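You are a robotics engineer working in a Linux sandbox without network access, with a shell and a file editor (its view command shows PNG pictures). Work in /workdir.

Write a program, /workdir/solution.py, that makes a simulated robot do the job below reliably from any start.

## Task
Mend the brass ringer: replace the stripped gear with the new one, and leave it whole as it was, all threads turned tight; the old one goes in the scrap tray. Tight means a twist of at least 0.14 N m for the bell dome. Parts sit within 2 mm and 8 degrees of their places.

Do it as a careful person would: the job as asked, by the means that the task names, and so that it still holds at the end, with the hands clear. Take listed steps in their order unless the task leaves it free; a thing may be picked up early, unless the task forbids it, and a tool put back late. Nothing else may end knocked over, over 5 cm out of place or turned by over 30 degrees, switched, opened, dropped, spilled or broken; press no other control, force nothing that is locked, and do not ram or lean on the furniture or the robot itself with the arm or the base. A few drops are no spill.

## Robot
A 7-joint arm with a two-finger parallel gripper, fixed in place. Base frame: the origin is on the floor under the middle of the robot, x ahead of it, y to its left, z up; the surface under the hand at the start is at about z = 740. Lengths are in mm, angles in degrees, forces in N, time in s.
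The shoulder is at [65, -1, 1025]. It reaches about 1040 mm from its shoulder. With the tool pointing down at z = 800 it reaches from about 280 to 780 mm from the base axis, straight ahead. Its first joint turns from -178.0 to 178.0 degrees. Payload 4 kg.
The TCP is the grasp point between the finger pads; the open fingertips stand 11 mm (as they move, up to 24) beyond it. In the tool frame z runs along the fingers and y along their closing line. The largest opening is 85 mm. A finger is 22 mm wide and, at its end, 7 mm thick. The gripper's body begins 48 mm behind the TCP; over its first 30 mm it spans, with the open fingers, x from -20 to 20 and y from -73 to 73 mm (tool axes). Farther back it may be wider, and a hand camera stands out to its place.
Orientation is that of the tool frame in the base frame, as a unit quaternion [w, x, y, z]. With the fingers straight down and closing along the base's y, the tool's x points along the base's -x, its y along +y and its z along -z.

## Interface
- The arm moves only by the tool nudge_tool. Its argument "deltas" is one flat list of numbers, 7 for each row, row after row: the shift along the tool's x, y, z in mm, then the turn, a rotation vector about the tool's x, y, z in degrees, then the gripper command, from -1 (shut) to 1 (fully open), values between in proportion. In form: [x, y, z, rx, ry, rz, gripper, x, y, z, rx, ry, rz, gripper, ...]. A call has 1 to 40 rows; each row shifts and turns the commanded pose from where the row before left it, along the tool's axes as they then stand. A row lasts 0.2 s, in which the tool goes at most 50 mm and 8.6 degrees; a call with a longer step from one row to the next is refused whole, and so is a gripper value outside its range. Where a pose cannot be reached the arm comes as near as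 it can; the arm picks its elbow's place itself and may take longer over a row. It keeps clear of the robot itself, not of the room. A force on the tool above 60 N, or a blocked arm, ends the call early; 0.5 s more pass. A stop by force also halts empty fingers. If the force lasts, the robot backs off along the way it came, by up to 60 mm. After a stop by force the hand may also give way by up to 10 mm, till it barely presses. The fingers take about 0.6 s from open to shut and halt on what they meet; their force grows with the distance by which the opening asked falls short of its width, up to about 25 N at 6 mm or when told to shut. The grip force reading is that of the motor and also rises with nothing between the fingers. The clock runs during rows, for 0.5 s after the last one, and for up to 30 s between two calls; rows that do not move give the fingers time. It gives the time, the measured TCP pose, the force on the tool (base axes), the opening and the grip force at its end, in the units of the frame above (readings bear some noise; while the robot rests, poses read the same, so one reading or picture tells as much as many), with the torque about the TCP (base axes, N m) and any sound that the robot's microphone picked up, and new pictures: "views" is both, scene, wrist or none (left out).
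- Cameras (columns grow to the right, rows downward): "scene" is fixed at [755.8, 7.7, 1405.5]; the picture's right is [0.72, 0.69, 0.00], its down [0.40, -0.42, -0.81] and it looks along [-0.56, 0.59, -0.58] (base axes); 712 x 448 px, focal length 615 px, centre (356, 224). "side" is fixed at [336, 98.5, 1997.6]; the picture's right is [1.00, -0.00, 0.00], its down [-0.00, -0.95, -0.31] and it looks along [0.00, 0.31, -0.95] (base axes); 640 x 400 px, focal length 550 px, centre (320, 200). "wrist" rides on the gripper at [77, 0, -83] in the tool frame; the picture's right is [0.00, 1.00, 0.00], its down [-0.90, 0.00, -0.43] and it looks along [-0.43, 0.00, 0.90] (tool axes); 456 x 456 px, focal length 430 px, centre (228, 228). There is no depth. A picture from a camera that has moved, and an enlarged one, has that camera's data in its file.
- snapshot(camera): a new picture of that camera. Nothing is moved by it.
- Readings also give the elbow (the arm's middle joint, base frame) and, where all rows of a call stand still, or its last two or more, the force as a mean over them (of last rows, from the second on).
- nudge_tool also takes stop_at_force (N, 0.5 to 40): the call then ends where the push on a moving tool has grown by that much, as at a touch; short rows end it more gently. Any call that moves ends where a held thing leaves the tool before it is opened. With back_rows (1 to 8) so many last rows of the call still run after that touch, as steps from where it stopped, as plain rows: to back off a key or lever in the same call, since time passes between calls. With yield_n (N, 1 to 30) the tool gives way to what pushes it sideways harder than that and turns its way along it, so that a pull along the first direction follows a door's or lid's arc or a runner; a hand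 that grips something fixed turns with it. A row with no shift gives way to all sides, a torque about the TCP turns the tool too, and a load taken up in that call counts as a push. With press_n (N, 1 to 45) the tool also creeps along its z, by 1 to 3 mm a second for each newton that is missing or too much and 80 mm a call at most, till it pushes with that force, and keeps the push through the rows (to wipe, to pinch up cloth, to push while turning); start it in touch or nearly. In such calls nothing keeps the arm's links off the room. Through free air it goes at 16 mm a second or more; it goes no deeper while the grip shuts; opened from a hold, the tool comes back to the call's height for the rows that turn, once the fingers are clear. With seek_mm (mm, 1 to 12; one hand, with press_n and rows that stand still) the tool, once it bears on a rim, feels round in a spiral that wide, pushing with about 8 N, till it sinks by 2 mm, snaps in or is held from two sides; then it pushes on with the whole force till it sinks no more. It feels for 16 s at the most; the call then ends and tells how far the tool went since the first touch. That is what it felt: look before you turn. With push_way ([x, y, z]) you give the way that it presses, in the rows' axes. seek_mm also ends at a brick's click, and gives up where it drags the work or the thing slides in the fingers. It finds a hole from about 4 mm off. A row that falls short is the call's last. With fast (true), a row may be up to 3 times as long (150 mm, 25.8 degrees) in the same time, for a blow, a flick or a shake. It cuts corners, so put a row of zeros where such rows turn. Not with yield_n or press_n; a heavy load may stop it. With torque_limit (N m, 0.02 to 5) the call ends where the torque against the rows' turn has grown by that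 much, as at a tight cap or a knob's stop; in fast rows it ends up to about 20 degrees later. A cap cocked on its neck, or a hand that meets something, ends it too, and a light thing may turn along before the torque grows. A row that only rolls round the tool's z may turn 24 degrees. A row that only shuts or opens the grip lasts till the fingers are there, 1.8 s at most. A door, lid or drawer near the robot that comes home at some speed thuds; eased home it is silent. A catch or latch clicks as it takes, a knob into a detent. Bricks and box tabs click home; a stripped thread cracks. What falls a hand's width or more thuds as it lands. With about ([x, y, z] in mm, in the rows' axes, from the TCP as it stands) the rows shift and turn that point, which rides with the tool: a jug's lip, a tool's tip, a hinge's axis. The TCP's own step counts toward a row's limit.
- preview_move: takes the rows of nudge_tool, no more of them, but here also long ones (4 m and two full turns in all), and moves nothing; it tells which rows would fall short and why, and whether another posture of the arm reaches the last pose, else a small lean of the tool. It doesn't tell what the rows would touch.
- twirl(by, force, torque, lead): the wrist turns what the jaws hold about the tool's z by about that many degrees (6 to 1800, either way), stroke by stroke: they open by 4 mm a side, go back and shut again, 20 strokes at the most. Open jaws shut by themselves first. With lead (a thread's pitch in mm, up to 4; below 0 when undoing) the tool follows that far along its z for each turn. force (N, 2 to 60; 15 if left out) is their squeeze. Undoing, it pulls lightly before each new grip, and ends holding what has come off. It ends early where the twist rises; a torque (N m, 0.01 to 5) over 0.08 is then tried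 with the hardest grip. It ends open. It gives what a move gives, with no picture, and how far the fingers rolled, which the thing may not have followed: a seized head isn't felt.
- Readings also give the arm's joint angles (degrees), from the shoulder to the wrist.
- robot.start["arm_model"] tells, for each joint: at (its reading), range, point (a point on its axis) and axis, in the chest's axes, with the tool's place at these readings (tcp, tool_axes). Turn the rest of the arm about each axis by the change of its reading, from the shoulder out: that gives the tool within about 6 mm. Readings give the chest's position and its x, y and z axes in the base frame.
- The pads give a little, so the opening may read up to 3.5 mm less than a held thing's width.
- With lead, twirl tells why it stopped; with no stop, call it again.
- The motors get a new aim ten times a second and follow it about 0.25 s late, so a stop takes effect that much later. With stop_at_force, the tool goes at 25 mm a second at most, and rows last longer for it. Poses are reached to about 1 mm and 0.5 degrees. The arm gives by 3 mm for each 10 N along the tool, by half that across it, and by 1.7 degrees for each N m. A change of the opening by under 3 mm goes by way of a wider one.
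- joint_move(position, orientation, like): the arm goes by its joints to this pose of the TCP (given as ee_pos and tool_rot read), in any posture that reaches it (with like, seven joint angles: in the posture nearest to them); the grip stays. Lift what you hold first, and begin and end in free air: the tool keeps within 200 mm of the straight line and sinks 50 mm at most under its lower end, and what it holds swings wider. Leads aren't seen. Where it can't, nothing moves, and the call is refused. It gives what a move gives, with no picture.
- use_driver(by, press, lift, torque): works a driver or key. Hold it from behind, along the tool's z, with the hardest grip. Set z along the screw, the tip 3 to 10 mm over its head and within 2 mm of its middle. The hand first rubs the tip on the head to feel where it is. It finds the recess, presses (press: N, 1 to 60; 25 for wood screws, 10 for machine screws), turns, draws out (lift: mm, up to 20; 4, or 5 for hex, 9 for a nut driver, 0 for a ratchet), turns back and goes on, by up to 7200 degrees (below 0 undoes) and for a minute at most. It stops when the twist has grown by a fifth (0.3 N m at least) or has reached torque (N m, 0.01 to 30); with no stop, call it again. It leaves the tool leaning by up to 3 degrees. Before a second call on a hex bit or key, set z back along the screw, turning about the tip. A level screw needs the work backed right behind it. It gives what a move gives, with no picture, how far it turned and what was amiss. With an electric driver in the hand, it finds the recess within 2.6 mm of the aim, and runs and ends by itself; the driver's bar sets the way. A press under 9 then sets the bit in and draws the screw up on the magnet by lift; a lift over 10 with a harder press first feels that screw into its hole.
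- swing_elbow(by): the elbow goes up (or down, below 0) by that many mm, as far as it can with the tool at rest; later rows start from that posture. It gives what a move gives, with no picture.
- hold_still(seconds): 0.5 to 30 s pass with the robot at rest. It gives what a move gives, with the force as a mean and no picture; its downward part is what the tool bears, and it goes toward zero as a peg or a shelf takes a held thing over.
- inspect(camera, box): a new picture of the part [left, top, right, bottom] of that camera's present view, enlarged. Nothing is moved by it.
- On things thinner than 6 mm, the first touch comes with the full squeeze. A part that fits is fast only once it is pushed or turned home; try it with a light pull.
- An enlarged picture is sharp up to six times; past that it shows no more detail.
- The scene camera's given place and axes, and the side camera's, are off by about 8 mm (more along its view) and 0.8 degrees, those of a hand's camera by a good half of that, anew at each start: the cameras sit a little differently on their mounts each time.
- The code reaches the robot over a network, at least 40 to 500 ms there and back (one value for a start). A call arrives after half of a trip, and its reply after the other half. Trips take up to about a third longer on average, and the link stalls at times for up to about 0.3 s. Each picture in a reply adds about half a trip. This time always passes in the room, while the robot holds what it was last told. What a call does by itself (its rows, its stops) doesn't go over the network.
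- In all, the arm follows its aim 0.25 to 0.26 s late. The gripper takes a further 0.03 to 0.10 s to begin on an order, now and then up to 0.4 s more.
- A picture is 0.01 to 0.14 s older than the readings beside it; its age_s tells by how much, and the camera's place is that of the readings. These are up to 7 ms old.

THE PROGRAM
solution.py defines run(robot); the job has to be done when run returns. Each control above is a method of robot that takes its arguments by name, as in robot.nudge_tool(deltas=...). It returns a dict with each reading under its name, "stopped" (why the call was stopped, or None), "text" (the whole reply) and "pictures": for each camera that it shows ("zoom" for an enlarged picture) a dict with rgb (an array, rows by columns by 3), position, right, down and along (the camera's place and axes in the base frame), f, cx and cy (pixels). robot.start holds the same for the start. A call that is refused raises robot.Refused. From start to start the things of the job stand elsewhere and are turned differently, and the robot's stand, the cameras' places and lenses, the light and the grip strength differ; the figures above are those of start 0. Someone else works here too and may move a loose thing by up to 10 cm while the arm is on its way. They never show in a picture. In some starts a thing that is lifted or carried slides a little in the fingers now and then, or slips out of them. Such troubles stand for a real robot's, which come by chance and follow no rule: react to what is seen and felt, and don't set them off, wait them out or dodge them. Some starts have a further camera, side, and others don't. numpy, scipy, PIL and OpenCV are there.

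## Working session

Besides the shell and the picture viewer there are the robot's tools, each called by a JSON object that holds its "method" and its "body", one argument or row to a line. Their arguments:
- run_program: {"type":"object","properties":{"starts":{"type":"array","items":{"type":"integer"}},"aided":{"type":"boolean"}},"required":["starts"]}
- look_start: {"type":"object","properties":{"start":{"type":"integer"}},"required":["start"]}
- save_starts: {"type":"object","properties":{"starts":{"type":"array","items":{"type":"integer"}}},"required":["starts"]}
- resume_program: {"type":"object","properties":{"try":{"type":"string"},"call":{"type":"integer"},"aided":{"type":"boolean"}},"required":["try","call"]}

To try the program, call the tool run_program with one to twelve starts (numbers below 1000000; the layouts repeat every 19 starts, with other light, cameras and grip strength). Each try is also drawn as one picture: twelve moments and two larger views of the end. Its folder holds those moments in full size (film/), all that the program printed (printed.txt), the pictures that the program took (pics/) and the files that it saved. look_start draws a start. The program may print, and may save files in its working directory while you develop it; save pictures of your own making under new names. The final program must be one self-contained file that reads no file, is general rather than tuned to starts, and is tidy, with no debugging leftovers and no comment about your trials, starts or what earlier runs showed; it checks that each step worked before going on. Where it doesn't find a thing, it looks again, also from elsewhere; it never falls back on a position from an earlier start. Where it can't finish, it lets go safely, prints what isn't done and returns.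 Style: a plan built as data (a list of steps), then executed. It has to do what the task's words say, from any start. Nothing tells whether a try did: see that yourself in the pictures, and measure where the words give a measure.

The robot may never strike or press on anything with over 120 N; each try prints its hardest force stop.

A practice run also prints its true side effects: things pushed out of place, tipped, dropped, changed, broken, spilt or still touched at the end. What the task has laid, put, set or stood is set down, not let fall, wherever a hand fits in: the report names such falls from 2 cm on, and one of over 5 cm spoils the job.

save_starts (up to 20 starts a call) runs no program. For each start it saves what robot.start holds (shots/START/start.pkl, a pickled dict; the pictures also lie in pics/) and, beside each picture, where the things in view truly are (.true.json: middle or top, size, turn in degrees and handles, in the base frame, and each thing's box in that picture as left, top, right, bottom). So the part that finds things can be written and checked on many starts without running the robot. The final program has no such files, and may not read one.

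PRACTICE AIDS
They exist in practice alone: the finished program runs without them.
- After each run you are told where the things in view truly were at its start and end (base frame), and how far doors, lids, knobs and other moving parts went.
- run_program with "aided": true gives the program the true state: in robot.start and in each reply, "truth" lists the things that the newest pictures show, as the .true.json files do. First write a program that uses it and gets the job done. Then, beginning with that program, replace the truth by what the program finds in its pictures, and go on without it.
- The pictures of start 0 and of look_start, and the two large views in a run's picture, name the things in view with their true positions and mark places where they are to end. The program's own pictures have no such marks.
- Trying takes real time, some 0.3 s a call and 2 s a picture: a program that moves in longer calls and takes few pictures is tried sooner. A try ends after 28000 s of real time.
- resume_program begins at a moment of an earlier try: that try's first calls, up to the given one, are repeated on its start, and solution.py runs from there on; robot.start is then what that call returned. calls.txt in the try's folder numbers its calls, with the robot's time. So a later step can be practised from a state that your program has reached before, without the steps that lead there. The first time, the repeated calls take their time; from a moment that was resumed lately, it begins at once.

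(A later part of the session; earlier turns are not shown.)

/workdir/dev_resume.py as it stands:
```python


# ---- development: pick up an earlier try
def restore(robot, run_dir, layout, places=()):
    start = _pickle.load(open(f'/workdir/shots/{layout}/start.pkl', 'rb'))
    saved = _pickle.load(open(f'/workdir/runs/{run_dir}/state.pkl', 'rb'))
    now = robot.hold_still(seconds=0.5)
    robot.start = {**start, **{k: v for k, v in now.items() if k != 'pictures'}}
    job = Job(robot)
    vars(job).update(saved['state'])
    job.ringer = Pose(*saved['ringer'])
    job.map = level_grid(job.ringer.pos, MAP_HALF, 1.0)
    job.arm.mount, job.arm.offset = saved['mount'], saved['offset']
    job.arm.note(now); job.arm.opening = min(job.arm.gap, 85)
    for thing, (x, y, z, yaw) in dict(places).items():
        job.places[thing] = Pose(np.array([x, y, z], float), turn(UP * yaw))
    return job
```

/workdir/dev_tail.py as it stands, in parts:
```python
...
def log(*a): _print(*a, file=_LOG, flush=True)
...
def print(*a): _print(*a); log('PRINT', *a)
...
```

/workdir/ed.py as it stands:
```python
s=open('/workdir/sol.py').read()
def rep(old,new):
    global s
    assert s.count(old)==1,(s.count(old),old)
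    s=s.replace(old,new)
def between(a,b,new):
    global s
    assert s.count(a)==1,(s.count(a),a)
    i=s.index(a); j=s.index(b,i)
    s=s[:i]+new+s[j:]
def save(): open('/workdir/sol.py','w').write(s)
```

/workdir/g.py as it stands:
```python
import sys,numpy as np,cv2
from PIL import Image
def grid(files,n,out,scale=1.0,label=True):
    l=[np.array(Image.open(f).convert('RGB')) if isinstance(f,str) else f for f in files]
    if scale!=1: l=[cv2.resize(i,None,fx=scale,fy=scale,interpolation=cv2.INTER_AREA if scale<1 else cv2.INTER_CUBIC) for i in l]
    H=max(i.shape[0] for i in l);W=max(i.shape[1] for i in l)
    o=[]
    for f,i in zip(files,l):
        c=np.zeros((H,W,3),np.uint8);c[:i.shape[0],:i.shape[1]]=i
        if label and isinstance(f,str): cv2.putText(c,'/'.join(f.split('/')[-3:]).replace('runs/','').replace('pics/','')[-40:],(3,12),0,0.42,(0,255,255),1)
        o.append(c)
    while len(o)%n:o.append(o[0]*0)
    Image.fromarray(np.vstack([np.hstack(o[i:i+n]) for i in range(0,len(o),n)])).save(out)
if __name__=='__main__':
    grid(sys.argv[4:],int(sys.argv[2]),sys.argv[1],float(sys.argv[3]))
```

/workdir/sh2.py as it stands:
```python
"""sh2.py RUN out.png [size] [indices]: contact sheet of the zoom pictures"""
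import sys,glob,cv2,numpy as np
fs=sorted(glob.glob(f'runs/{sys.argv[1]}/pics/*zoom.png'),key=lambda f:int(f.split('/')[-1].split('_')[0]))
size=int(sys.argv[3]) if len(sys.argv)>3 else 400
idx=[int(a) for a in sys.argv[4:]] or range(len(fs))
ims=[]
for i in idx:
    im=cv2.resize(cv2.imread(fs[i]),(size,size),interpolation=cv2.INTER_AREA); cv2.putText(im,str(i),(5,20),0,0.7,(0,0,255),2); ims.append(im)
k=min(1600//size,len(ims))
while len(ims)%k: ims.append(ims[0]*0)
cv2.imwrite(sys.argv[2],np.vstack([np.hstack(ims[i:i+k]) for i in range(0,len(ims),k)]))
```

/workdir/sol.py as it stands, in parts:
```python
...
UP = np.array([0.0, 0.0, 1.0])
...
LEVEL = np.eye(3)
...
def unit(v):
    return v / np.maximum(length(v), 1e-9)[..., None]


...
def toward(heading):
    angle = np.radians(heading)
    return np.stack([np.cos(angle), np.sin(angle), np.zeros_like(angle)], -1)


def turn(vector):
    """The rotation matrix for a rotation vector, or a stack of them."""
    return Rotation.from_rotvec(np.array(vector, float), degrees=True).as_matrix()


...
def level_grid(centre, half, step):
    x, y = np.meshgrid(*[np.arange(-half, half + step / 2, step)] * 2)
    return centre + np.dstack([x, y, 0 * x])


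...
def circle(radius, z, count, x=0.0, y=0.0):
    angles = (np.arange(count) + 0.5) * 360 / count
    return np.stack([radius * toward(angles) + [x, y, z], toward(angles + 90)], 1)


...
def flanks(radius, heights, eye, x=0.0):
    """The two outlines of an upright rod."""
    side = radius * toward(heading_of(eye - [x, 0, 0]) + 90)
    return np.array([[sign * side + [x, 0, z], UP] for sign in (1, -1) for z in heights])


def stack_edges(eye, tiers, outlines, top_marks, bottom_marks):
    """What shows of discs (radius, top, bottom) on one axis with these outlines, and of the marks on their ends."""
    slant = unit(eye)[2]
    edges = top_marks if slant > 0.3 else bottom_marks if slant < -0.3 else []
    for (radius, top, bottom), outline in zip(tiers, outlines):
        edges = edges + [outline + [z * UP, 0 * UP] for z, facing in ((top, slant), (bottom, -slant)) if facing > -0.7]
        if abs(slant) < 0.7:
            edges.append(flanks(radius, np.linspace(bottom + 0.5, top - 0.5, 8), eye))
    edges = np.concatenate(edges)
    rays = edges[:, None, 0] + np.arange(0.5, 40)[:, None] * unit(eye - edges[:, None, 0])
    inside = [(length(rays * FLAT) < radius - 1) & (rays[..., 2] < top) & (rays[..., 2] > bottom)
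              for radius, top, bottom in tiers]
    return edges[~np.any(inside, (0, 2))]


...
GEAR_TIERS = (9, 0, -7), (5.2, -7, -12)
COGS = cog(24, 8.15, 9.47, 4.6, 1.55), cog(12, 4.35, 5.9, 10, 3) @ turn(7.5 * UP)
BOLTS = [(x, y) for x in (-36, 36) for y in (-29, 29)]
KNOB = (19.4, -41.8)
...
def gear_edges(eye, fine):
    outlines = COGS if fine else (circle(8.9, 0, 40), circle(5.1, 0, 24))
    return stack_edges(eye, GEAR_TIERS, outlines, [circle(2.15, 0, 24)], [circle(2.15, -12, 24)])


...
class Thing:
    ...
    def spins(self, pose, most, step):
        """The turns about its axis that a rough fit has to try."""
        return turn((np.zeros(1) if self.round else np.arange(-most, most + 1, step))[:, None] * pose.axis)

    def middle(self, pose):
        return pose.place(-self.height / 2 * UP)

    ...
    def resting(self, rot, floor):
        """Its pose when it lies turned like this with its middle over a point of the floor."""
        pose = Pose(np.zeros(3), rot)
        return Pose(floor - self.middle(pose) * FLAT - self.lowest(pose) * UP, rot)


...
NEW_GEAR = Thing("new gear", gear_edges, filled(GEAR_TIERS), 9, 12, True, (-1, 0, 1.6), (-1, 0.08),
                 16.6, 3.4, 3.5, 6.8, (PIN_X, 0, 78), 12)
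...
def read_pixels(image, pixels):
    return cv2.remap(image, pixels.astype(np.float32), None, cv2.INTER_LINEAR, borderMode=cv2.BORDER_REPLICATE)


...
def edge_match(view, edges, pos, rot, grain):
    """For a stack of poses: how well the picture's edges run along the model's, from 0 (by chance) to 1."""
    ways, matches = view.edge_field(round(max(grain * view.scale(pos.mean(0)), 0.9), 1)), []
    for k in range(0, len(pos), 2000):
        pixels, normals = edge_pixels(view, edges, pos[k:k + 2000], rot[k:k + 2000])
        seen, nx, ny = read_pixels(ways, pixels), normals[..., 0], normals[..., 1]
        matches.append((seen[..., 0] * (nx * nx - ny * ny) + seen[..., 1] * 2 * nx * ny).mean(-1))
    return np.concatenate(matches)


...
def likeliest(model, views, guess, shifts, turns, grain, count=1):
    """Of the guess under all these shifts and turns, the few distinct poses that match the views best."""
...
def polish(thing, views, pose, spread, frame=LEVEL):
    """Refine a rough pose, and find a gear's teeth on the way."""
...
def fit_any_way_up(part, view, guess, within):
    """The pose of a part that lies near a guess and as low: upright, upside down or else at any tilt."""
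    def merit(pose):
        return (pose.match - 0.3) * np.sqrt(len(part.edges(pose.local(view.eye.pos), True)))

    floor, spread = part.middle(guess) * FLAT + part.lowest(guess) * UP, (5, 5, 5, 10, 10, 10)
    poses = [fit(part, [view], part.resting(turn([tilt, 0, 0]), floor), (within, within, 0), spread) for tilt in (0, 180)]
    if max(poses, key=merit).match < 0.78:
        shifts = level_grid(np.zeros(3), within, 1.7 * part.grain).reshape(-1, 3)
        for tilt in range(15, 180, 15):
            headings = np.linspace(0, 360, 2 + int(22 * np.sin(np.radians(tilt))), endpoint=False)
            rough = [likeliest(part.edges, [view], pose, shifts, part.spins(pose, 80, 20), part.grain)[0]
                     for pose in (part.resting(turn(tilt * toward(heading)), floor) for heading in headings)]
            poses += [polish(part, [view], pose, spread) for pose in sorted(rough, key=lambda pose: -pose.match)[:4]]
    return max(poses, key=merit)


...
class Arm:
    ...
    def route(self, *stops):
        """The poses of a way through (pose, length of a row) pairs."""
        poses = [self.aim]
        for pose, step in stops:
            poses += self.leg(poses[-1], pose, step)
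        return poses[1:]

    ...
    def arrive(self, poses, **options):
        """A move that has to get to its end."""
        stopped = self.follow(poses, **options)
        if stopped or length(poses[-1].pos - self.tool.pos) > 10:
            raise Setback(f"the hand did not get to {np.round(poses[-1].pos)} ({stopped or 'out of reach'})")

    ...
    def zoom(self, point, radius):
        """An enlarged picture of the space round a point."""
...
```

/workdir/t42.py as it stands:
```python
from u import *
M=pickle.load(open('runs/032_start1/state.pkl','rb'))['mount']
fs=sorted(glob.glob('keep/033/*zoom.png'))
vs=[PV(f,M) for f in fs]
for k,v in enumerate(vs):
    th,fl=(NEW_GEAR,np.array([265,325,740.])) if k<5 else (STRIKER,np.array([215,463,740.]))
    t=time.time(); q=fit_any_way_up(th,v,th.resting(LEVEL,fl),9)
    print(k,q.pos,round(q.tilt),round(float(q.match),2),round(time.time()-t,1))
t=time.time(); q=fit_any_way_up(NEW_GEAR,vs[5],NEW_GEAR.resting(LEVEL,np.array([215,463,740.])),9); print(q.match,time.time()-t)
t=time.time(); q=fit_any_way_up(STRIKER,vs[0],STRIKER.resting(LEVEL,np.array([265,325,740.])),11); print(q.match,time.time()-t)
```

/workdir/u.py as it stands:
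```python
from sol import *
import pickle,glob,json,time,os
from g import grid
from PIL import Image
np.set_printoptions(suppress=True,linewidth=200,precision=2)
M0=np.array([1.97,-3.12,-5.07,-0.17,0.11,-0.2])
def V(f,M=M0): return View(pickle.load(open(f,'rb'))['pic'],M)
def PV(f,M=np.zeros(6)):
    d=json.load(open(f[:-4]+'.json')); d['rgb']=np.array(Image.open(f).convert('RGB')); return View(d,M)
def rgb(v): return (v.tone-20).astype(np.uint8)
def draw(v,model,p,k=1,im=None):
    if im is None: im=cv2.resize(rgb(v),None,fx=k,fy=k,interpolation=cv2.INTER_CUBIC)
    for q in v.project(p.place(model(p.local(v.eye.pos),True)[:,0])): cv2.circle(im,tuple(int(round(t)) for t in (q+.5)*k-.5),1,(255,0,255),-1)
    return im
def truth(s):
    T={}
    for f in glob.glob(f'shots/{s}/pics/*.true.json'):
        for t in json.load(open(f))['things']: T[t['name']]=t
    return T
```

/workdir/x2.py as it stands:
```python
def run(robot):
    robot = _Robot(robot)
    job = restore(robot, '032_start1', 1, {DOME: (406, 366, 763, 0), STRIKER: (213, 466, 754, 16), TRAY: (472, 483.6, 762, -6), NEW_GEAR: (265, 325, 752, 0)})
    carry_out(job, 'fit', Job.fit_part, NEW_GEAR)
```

{"method": "resume_program", "body": {
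  "try": "032_start1",
  "call": 115,
  "aided": true
}}

```text
start 1: the program ran to its end; ended at 285 s after 10 calls; force stops 0; side effects: rb gear is still touched; picture: runs/034_start1/film.png
truly, at the start (base frame, mm): new gear middle [297.0, 423.0, 747.0], turned 2.0 degrees; bell dome middle [330.0, 468.0, 826.0], turned 0.0 degrees; scrap tray top [475.0, 483.0, 744.0], turned -6.0 degrees
truly, at the end (base frame, mm): new gear middle [267.0, 326.0, 746.0], turned -15.0 degrees; bell striker middle [213.0, 466.0, 747.0], turned 16.0 degrees; bell dome middle [406.0, 366.0, 752.0], turned 18.0 degrees; stripped gear middle [473.0, 484.0, 750.0], turned -60.0 degrees; scrap tray top [475.0, 483.0, 744.0], turned -6.0 degrees; scrap tray middle [475.0, 483.0, 754.0], turned -6.0 degrees; leaflet middle [330.0, 644.0, 873.0], turned 0.0 degrees; swarf magnet middle [695.0, 403.0, 751.0], turned 0.0 degrees
.py", line 1426, in carry_out
    try: return _carry_out(job, words, *a)
                ~~~~~~~~~~^^^^^^^^^^^^^^^^
  File "solution.py", line 1365, in carry_out
    action(job, *things)
    ~~~~~~^^^^^^^^^^^^^^
  File "solution.py", line 1294, in fit_part
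    self.put_on(part)
    ~~~~~~~~~~~^^^^^^
  File "solution.py", line 1279, in put_on
    self.grip_squarely(part)
    ~~~~~~~~~~~~~~~~~~^^^^^^
  File "solution.py", line 1257, in grip_squarely
    self.put_down(self.free_spot(part, 65))
    ~~~~~~~~~~~~~^^^^^^^^^^^^^^^^^^^^^^^^^^
  File "solution.py", line 1172, in put_down
    self.carry(tool)
    ~~~~~~~~~~^^^^^^
  File "solution.py", line 1103, in carry
    arm.arrive(arm.route(*[(lifted, 5)] * (arm.aim.pos[2] < heights[0]), stops[0], *stops))
                          ~~~~~~~~~~~~~~^~~~~~~~~~~~~~~~~~~~~~~~~~~~~~~
TypeError: can't multiply sequence by non-int of type 'numpy.bool'
```

```bash
cd /workdir && cat > e3.py <<'E'
from ed import *
between('''        shifts = level_grid(np.zeros(3), within, 1.7 * part.grain)''','    return max(poses, key=merit)','''        grain = 0.3 + part.radius / 25
        shifts = level_grid(np.zeros(3), within, 1.7 * grain).reshape(-1, 3)
        for tilt in range(15, 180, 15):
            headings = np.linspace(0, 360, 2 + int(22 * np.sin(np.radians(tilt))), endpoint=False)
            rough = [likeliest(sparse_edges, [view], pose, shifts, part.spins(pose, 80, 20), grain)[0]
                     for pose in (part.resting(turn(tilt * toward(heading)), floor) for heading in headings)]
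            poses += [polish(part, [view], pose, spread) for pose in sorted(rough, key=lambda pose: -pose.match)[:3]]
''')
rep('''    floor, spread = part.middle(guess)''','''    def sparse_edges(eye, fine):
        edges = part.edges(eye, fine)
        return edges[::1 + len(edges) // 80]

    floor, spread = part.middle(guess)''')
rep('''        arm.arrive(arm.route(*[(lifted, 5)] * (arm.aim.pos[2] < heights[0]), stops[0], *stops))
''','''        lift = [(lifted, 5)] if arm.aim.pos[2] < heights[0] else []
        arm.arrive(arm.route(*lift, stops[0], *stops))
''')
save()
E
python e3.py; cat sol.py dev_tail.py dev_resume.py x2.py > solution.py; nproc; python t42.py | tail -2
```

```text
2
0.16620722062666454 3.437941551208496
0.14788658599196033 8.020289897918701
```

{"method": "resume_program", "body": {
  "try": "032_start1",
  "call": 115,
  "aided": true
}}

```text
start 1: the program ran to its end; ended at 471 s after 80 calls; force stops 0; side effects: none; picture: runs/035_start1/film.png
truly, at the start (base frame, mm): new gear middle [297.0, 423.0, 747.0], turned 2.0 degrees; bell dome middle [330.0, 468.0, 826.0], turned 0.0 degrees; scrap tray top [475.0, 483.0, 744.0], turned -6.0 degrees
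truly, at the end (base frame, mm): new gear middle [179.0, 378.0, 748.0], turned 62.0 degrees; bell striker middle [213.0, 466.0, 747.0], turned 16.0 degrees; bell dome middle [406.0, 366.0, 752.0], turned 18.0 degrees; stripped gear middle [473.0, 484.0, 750.0], turned -60.0 degrees; scrap tray top [475.0, 483.0, 744.0], turned -6.0 degrees; leaflet middle [330.0, 644.0, 873.0], turned 0.0 degrees; scrap tray middle [475.0, 483.0, 754.0], turned -6.0 degrees
fit: the new gear is no longer where it was
fit: the new gear is no longer where it was
fit: the new gear is no longer where it was
fit: the new gear is no longer where it was
fit: the new gear is no longer where it was
fit: the new gear is no longer where it was
```

```bash
cd /workdir && cat > lg.sh <<'E'
#!/bin/bash
# lg.sh RUN [from-pattern] [to-pattern]   (G=name keeps that thing's truth)
f=$(ls -d runs/$1 runs/$1_* 2>/dev/null | head -1)/log.txt
awk -v a="${2:-=====}" -v b="${3:-NEVER}" '$0~a{p=1} p&&$0~b{exit} p' $f | grep -v " ERR " | sed -E -e "s/(inspect|snapshot) .*\('${G:-NONE}', (\[[^]]*\], [^)]*)\).*/\1 TRUE \2/" -e "s/\[\('.*//" -e 's/ mount \[.*//' -e 's/stopped in row/STOP/' -e 's/: the force on the tool changed.*//' -e "s/'stop_at_force'/sf/" -e 's/ m 0.00>/>/g' -e 's/ Tz [-0-9.]*//' | cut -c1-${W:-170}
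E
G="new gear" ./lg.sh 035 | grep -v "^fit new gear.*m 0.[0-4]" | head -60; python sh2.py 035_start1 v/a.png 400 0 1 2 3 4 5 6 7; cp -r runs/035_start1/pics keep/035
```

```text
===== fit 1
  #2 270.2 nudge 2  [265.1, 325.2, 885.6] F [-1.4, -0.4, 0.6] gap 13.4 j7 -49.5  
  #3 inspect TRUE [267.0, 327.0, 746.0], 180, -15.0
fit new gear  <[265. 325. 752.] tilt 0.0 to 0 x 0.0> -> <[267.1  327.59 748.04] tilt 0.5 to 173 x -8.2 m 0.81> 0.3s
fit new gear  <[265. 325. 740.] tilt 0.0 to -90 x 0.0> -> <[267.01 327.58 740.71] tilt 179.9 to -32 x -8.2 m 0.97> 0.2s
fit_any_way_up new gear -> <[267.01 327.58 740.71] tilt 179.9 to -32 x -8.2 m 0.97> 0.5s
measure  new gear -> <[267.01 327.58 740.71] tilt 179.9 to -32 x -8.2 m 0.97> 
choose_grasp  new gear -> <[260.15 335.56 766.02] tilt 129.9 to -49 x -49.5> 
  #4 273.4 nudge 2  [265.6, 325.4, 885.4] F [-0.4, -0.2, 0.3] gap 28.4 j7 -49.5  
  #5 276.6 nudge 13  [225.2, 376.4, 885.9] F [0.4, 0.0, 0.6] gap 28.4 j7 -127.8  
  #6 277.7 nudge 3  [225.6, 376.0, 810.4] F [0.4, -0.3, 0.6] gap 28.4 j7 -130.7  
  #7 280.1 nudge 9 {sf: 6} [246.1, 352.1, 783.5] F [-0.4, 0.0, 0.5] gap 28.4 j7 -130.8  
  #8 inspect TRUE [267.0, 327.0, 746.0], 180, -15.0
fit new gear  <[267.01 327.58 740.71] tilt 179.9 to -32 x -8.2 m 0.97> -> <[267.05 327.01 740.68] tilt 179.9 to -33 x -8.3 m 0.96> 0.3s
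  #9 282.9 nudge 9 {sf: 4} [260.8, 333.7, 765.9] F [-0.4, -0.3, 0.1] gap 28.4 j7 -130.8  
  #10 284.1 nudge 2  [259.8, 334.6, 765.9] F [-0.2, -0.4, 0.0] gap 16.4 j7 -130.8  
held_squarely  new gear -> False 
free_spot  new gear -> [155.89 384.88 740.18] 
choose_setting  new gear -> <[173.59 380.2  766.52] tilt 145.0 to 165 x -14.8> 
  #11 296.2 nudge 25  [174.0, 380.3, 803.6] F [-0.1, 0.3, -0.1] gap 16.4 j7 -38.9  
  #12 299.5 nudge 15 {sf: 3} [173.4, 379.8, 766.2] F [-0.1, 0.4, 0.2] gap 16.4 j7 -36.0  STOP 13
  #13 300.7 nudge 2  [173.4, 379.8, 766.2] F [-0.7, 0.8, -0.6] gap 29.0 j7 -36.0  
  #14 303.5 nudge 11  [212.1, 371.4, 885.1] F [0.0, 0.0, 0.3] gap 28.9 j7 -44.0  
  #15 305.4 nudge 7  [156.7, 384.7, 885.0] F [0.4, -0.9, -0.5] gap 28.9 j7 -75.0  
  #16 inspect TRUE [179.0, 378.0, 748.0], 90, 62.0
fit_any_way_up new gear -> <[166.24 384.17 756.98] tilt 15.0 to -40 x -14.4 m 0.04> 3.1s
measure  new gear -> None 
  #17 311.1 nudge 8  [194.6, 428.3, 998.0] F [-0.1, 1.2, -0.6] gap 28.9 j7 -71.7  
  #18 snapshot TRUE [179.0, 378.0, 748.0], 90, 62.0
  #19 312.6 nudge 3  [194.4, 348.9, 999.2] F [0.0, -1.5, -1.4] gap 28.9 j7 -68.2  
  #20 snapshot TRUE [179.0, 378.0, 748.0], 90, 62.0
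  #21 315.2 nudge 3  [178.2, 374.5, 885.9] F [-0.2, -0.2, 0.3] gap 28.9 j7 -71.0  
  #22 inspect TRUE [179.0, 378.0, 748.0], 90, 62.0
fit_any_way_up new gear -> <[184.45 375.09 748.93] tilt 90.4 to -28 x 62.7 m 0.27> 3.3s
measure  new gear -> None 
  #23 320.2 nudge 5  [331.7, 468.9, 888.5] F [-1.1, 0.0, -0.6] gap 28.9 j7 -57.9  
  #24 inspect TRUE [179.0, 378.0, 748.0], 90, 62.0
fit_any_way_up new gear -> <[315.45 465.95 814.53] tilt 121.9 to 11 x -133.6 m 0.36> 5.9s
measure  new gear -> None 
  #25 332.6 nudge 29  [114.8, 347.6, 999.8] F [0.1, -0.6, -0.7] gap 28.9 j7 88.7  
  #26 snapshot TRUE [179.0, 378.0, 748.0], 90, 62.0
  #27 334.0 nudge 3  [115.3, 426.9, 999.2] F [0.6, 0.7, 0.2] gap 28.9 j7 82.6  
  #28 snapshot TRUE [179.0, 378.0, 748.0], 90, 62.0
  #29 340.6 nudge 23  [183.9, 374.1, 885.9] F [0.2, -0.5, -0.4] gap 28.9 j7 -69.5  
  #30 inspect TRUE [179.0, 378.0, 748.0], 90, 62.0
fit_any_way_up new gear -> <[184.43 375.63 748.47] tilt 89.9 to -28 x 61.6 m 0.38> 3.7s
measure  new gear -> None 
  #31 345.8 nudge 4  [282.2, 463.0, 886.4] F [0.6, -0.4, 0.2] gap 28.9 j7 -60.8  
  #32 inspect TRUE [179.0, 378.0, 748.0], 90, 62.0
fit_any_way_up new gear -> <[269.96 466.24 816.74] tilt 61.1 to 169 x 32.0 m 0.23> 3.9s
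measure  new gear -> None 
  #33 351.0 nudge 3  [355.8, 422.5, 890.7] F [-0.3, 1.2, 0.4] gap 28.9 j7 -51.3  
  #34 inspect TRUE [179.0, 378.0, 748.0], 90, 62.0
fit_any_way_up new gear -> <[353.96 435.75 813.81] tilt 105.1 to 34 x -87.7 m 0.21> 3.5s
measure  new gear -> None 
  #35 358.4 nudge 14  [114.3, 554.7, 997.5] F [0.2, 0.6, 0.4] gap 28.9 j7 -83.3  
  #36 snapshot TRUE [179.0, 378.0, 748.0], 90, 62.0
  #37 359.7 nudge 2  [114.1, 474.5, 1000.3] F [-0.6, -0.1, -0.5] gap 28.9 j7 -82.4  
  #38 snapshot TRUE [179.0, 378.0, 748.0], 90, 62.0
  #39 362.8 nudge 5  [194.8, 557.2, 883.9] F [1.2, 0.4, 0.4] gap 28.9 j7 -74.7  
```

View /workdir/v/a.png

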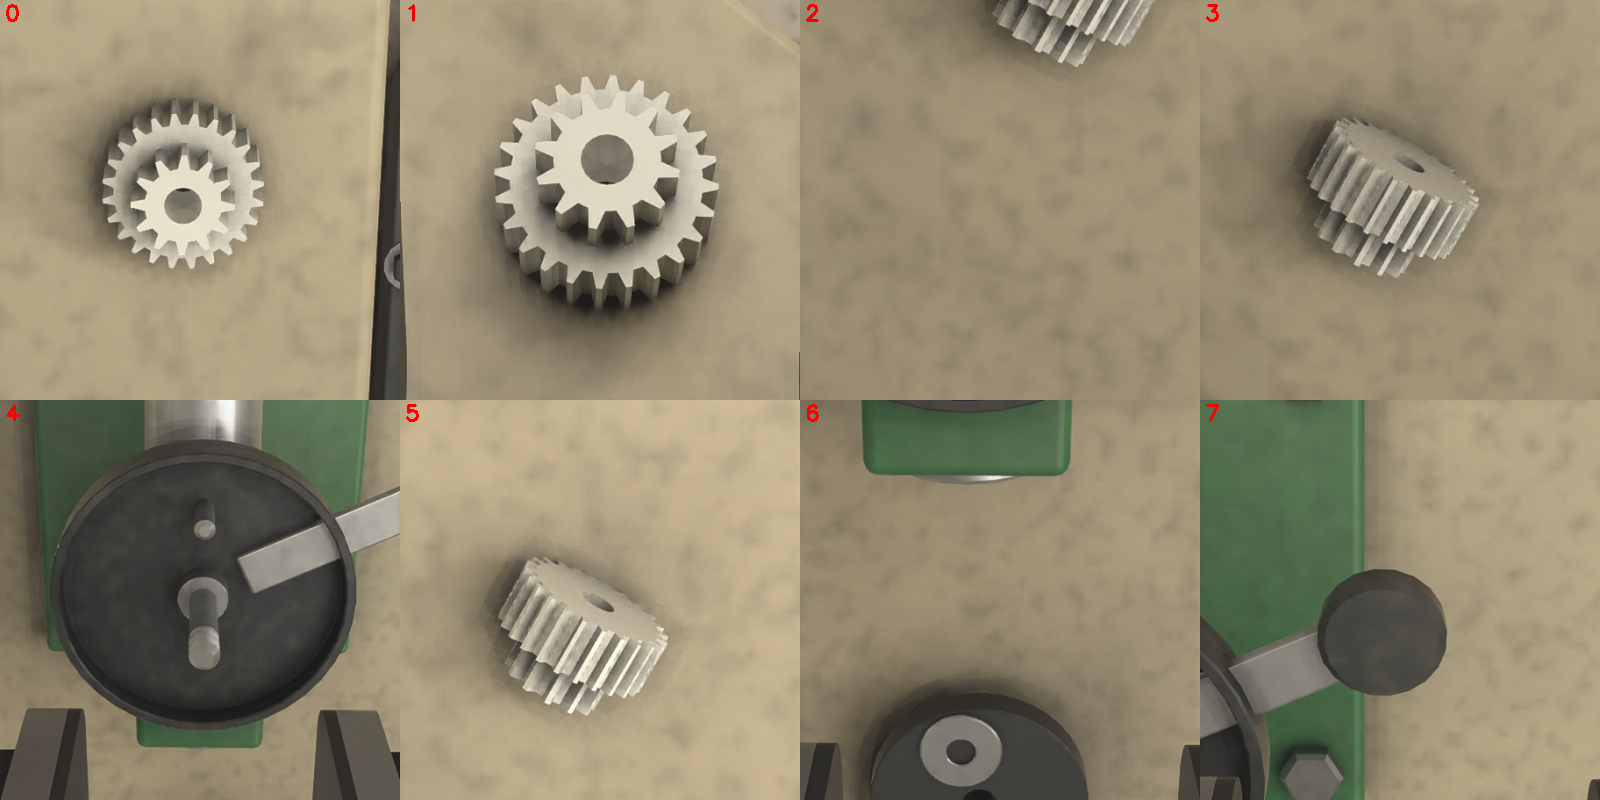

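```bash
cd /workdir && G="new gear" ./lg.sh 035 "#39 " | grep -E "inspect|fit_any|choose|^fit new.*m 0.[0-9]+> ->" | head -24; python sh2.py 035_start1 v/a.png 266 $(seq 8 $(( $(ls runs/035_start1/pics/*zoom.png | wc -l) - 1 )))
```

```text
  #40 inspect TRUE [179.0, 378.0, 748.0], 90, 62.0
fit_any_way_up new gear -> <[198.7  547.48 750.3 ] tilt 86.2 to -98 x -7.6 m 0.59> 3.0s
choose_grasp  new gear -> <[203.55 541.21 771.79] tilt 132.0 to 95 x 66.2> 
  #45 inspect TRUE [179.0, 378.0, 748.0], 90, 62.0
fit new gear  <[198.7  547.48 750.3 ] tilt 86.2 to -98 x -7.6 m 0.59> -> <[199.34 549.22 749.9 ] tilt 86.2 to -98 x -7.8 m 0.14> 0.4s
  #47 inspect TRUE [179.0, 378.0, 748.0], 90, 62.0
fit_any_way_up new gear -> <[199.48 547.92 751.46] tilt 87.3 to -98 x -7.1 m 0.56> 3.6s
choose_grasp  new gear -> <[204.25 541.27 772.83] tilt 131.1 to 95 x 65.7> 
  #52 inspect TRUE [179.0, 378.0, 748.0], 90, 62.0
fit new gear  <[199.48 547.92 751.46] tilt 87.3 to -98 x -7.1 m 0.56> -> <[196.88 548.37 751.75] tilt 87.3 to -99 x -9.2 m 0.14> 0.4s
  #54 inspect TRUE [179.0, 378.0, 748.0], 90, 62.0
fit_any_way_up new gear -> <[199.73 547.75 751.14] tilt 86.9 to -98 x -7.8 m 0.58> 3.0s
choose_grasp  new gear -> <[204.53 541.23 772.57] tilt 131.4 to 95 x 65.9> 
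  #59 inspect TRUE [179.0, 378.0, 748.0], 90, 62.0
fit new gear  <[199.73 547.75 751.14] tilt 86.9 to -98 x -7.8 m 0.58> -> <[198.37 548.4  751.52] tilt 86.9 to -99 x -9.1 m 0.15> 0.3s
  #61 inspect TRUE [179.0, 378.0, 748.0], 90, 62.0
fit_any_way_up new gear -> <[201.12 548.18 750.31] tilt 87.8 to -90 x 0.0 m 0.49> 2.4s
choose_grasp  new gear -> <[206.78 541.9  771.74] tilt 130.5 to 103 x 73.4> 
  #66 inspect TRUE [179.0, 378.0, 748.0], 90, 62.0
fit new gear  <[201.12 548.18 750.31] tilt 87.8 to -90 x 0.0 m 0.49> -> <[200.09 549.5  750.28] tilt 87.8 to -91 x -0.7 m 0.13> 0.4s
  #68 inspect TRUE [179.0, 378.0, 748.0], 90, 62.0
fit_any_way_up new gear -> <[199.33 547.76 750.86] tilt 86.9 to -98 x -7.8 m 0.57> 3.3s
choose_grasp  new gear -> <[204.13 541.23 772.29] tilt 131.4 to 95 x 65.9> 
  #73 inspect TRUE [179.0, 378.0, 748.0], 90, 62.0
```

View /workdir/v/a.png

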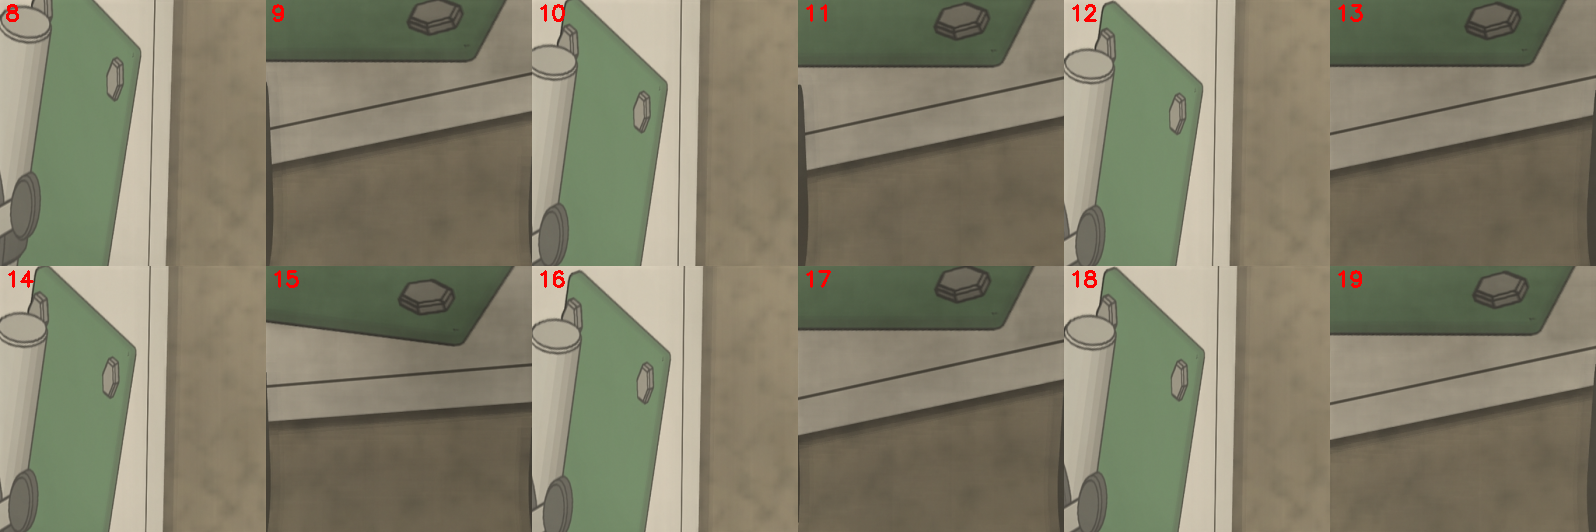

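```bash
cd /workdir && cat > e4.py <<'E'
from ed import *
between('''        seen, nx, ny = read_pixels(ways, pixels)''','    return np.concatenate(matches)','''        nx, ny = normals[..., 0], normals[..., 1]
        due = np.stack([nx * nx - ny * ny, 2 * nx * ny], -1)
        due -= due.mean(1, keepdims=True)       # so that a band of straight lines matches nothing
        matches.append((read_pixels(ways, pixels) * due).sum((1, 2)) / np.square(due).sum((1, 2)))
''')
between('def stack_edges','    edges = np.concatenate(edges)','''def stack_edges(eye, tiers, outlines, top_marks, bottom_marks, ridges=()):
    """What shows of discs (radius, top, bottom) on one axis: their outlines, and marks on their ends and sides."""
    slant = unit(eye)[2]
    edges = top_marks if slant > 0.3 else bottom_marks if slant < -0.3 else []
    for (radius, top, bottom), outline in zip(tiers, outlines):
        edges = edges + [outline + [z * UP, 0 * UP] for z, facing in ((top, slant), (bottom, -slant)) if facing > -0.7]
    if abs(slant) < 0.7:
        edges += [flanks(radius, np.linspace(bottom + 0.5, top - 0.5, 8), eye) for radius, top, bottom in tiers]
        edges += ridges
''')
rep('''    return stack_edges(eye, GEAR_TIERS, outlines, [circle(2.15, 0, 24)], [circle(2.15, -12, 24)])''','''    return stack_edges(eye, GEAR_TIERS, outlines, [circle(2.15, 0, 24)], [circle(2.15, -12, 24)], RIDGES)''')
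rep('''BOLTS = [''','''RIDGES = [np.array([[corner + z * UP, UP] for corner in tips for z in heights])
          for tips, heights in ((COGS[0][1::4, 0], (-1, -2.7, -4.3, -6)), (COGS[1][1::4, 0], (-8, -9.5, -11)))]
BOLTS = [''')
save()
E
python e4.py; cat > t44.py <<'E'
from u import *
M=pickle.load(open('runs/032_start1/state.pkl','rb'))['mount']
fs=sorted(glob.glob('keep/035/*zoom.png'))
ims=[]
for k,fl in ((3,(178,375,740)),(5,(183,374,740)),(4,(330,468,806)),(6,(282,463,806)),(8,(195,557,740)),(10,(199,553,740))):
    v=PV(fs[k],M)
    t=time.time(); q=fit_any_way_up(NEW_GEAR,v,NEW_GEAR.resting(LEVEL,np.array(fl,float)),20 if k==4 else 9)
    print(k,NEW_GEAR.middle(q),round(q.tilt),round(float(q.match),2),round(time.time()-t,1))
    ims.append(draw(v,gear_edges,q,500/v.size[0]))
Image.fromarray(np.vstack([np.hstack(ims[:3]),np.hstack(ims[3:])])).save('v/a.png')
E
python t44.py
```

```text
3 [179.37 378.34 748.68] 90 0.41 3.2
5 [179.24 378.54 748.62] 90 0.43 3.1
4 [338.2  455.95 818.56] 108 0.21 5.9
6 [290.27 466.67 816.28] 111 0.17 3.3
8 [186.98 553.97 747.42] 87 0.25 3.1
10 [189.12 554.26 747.7 ] 88 0.23 3.0
```

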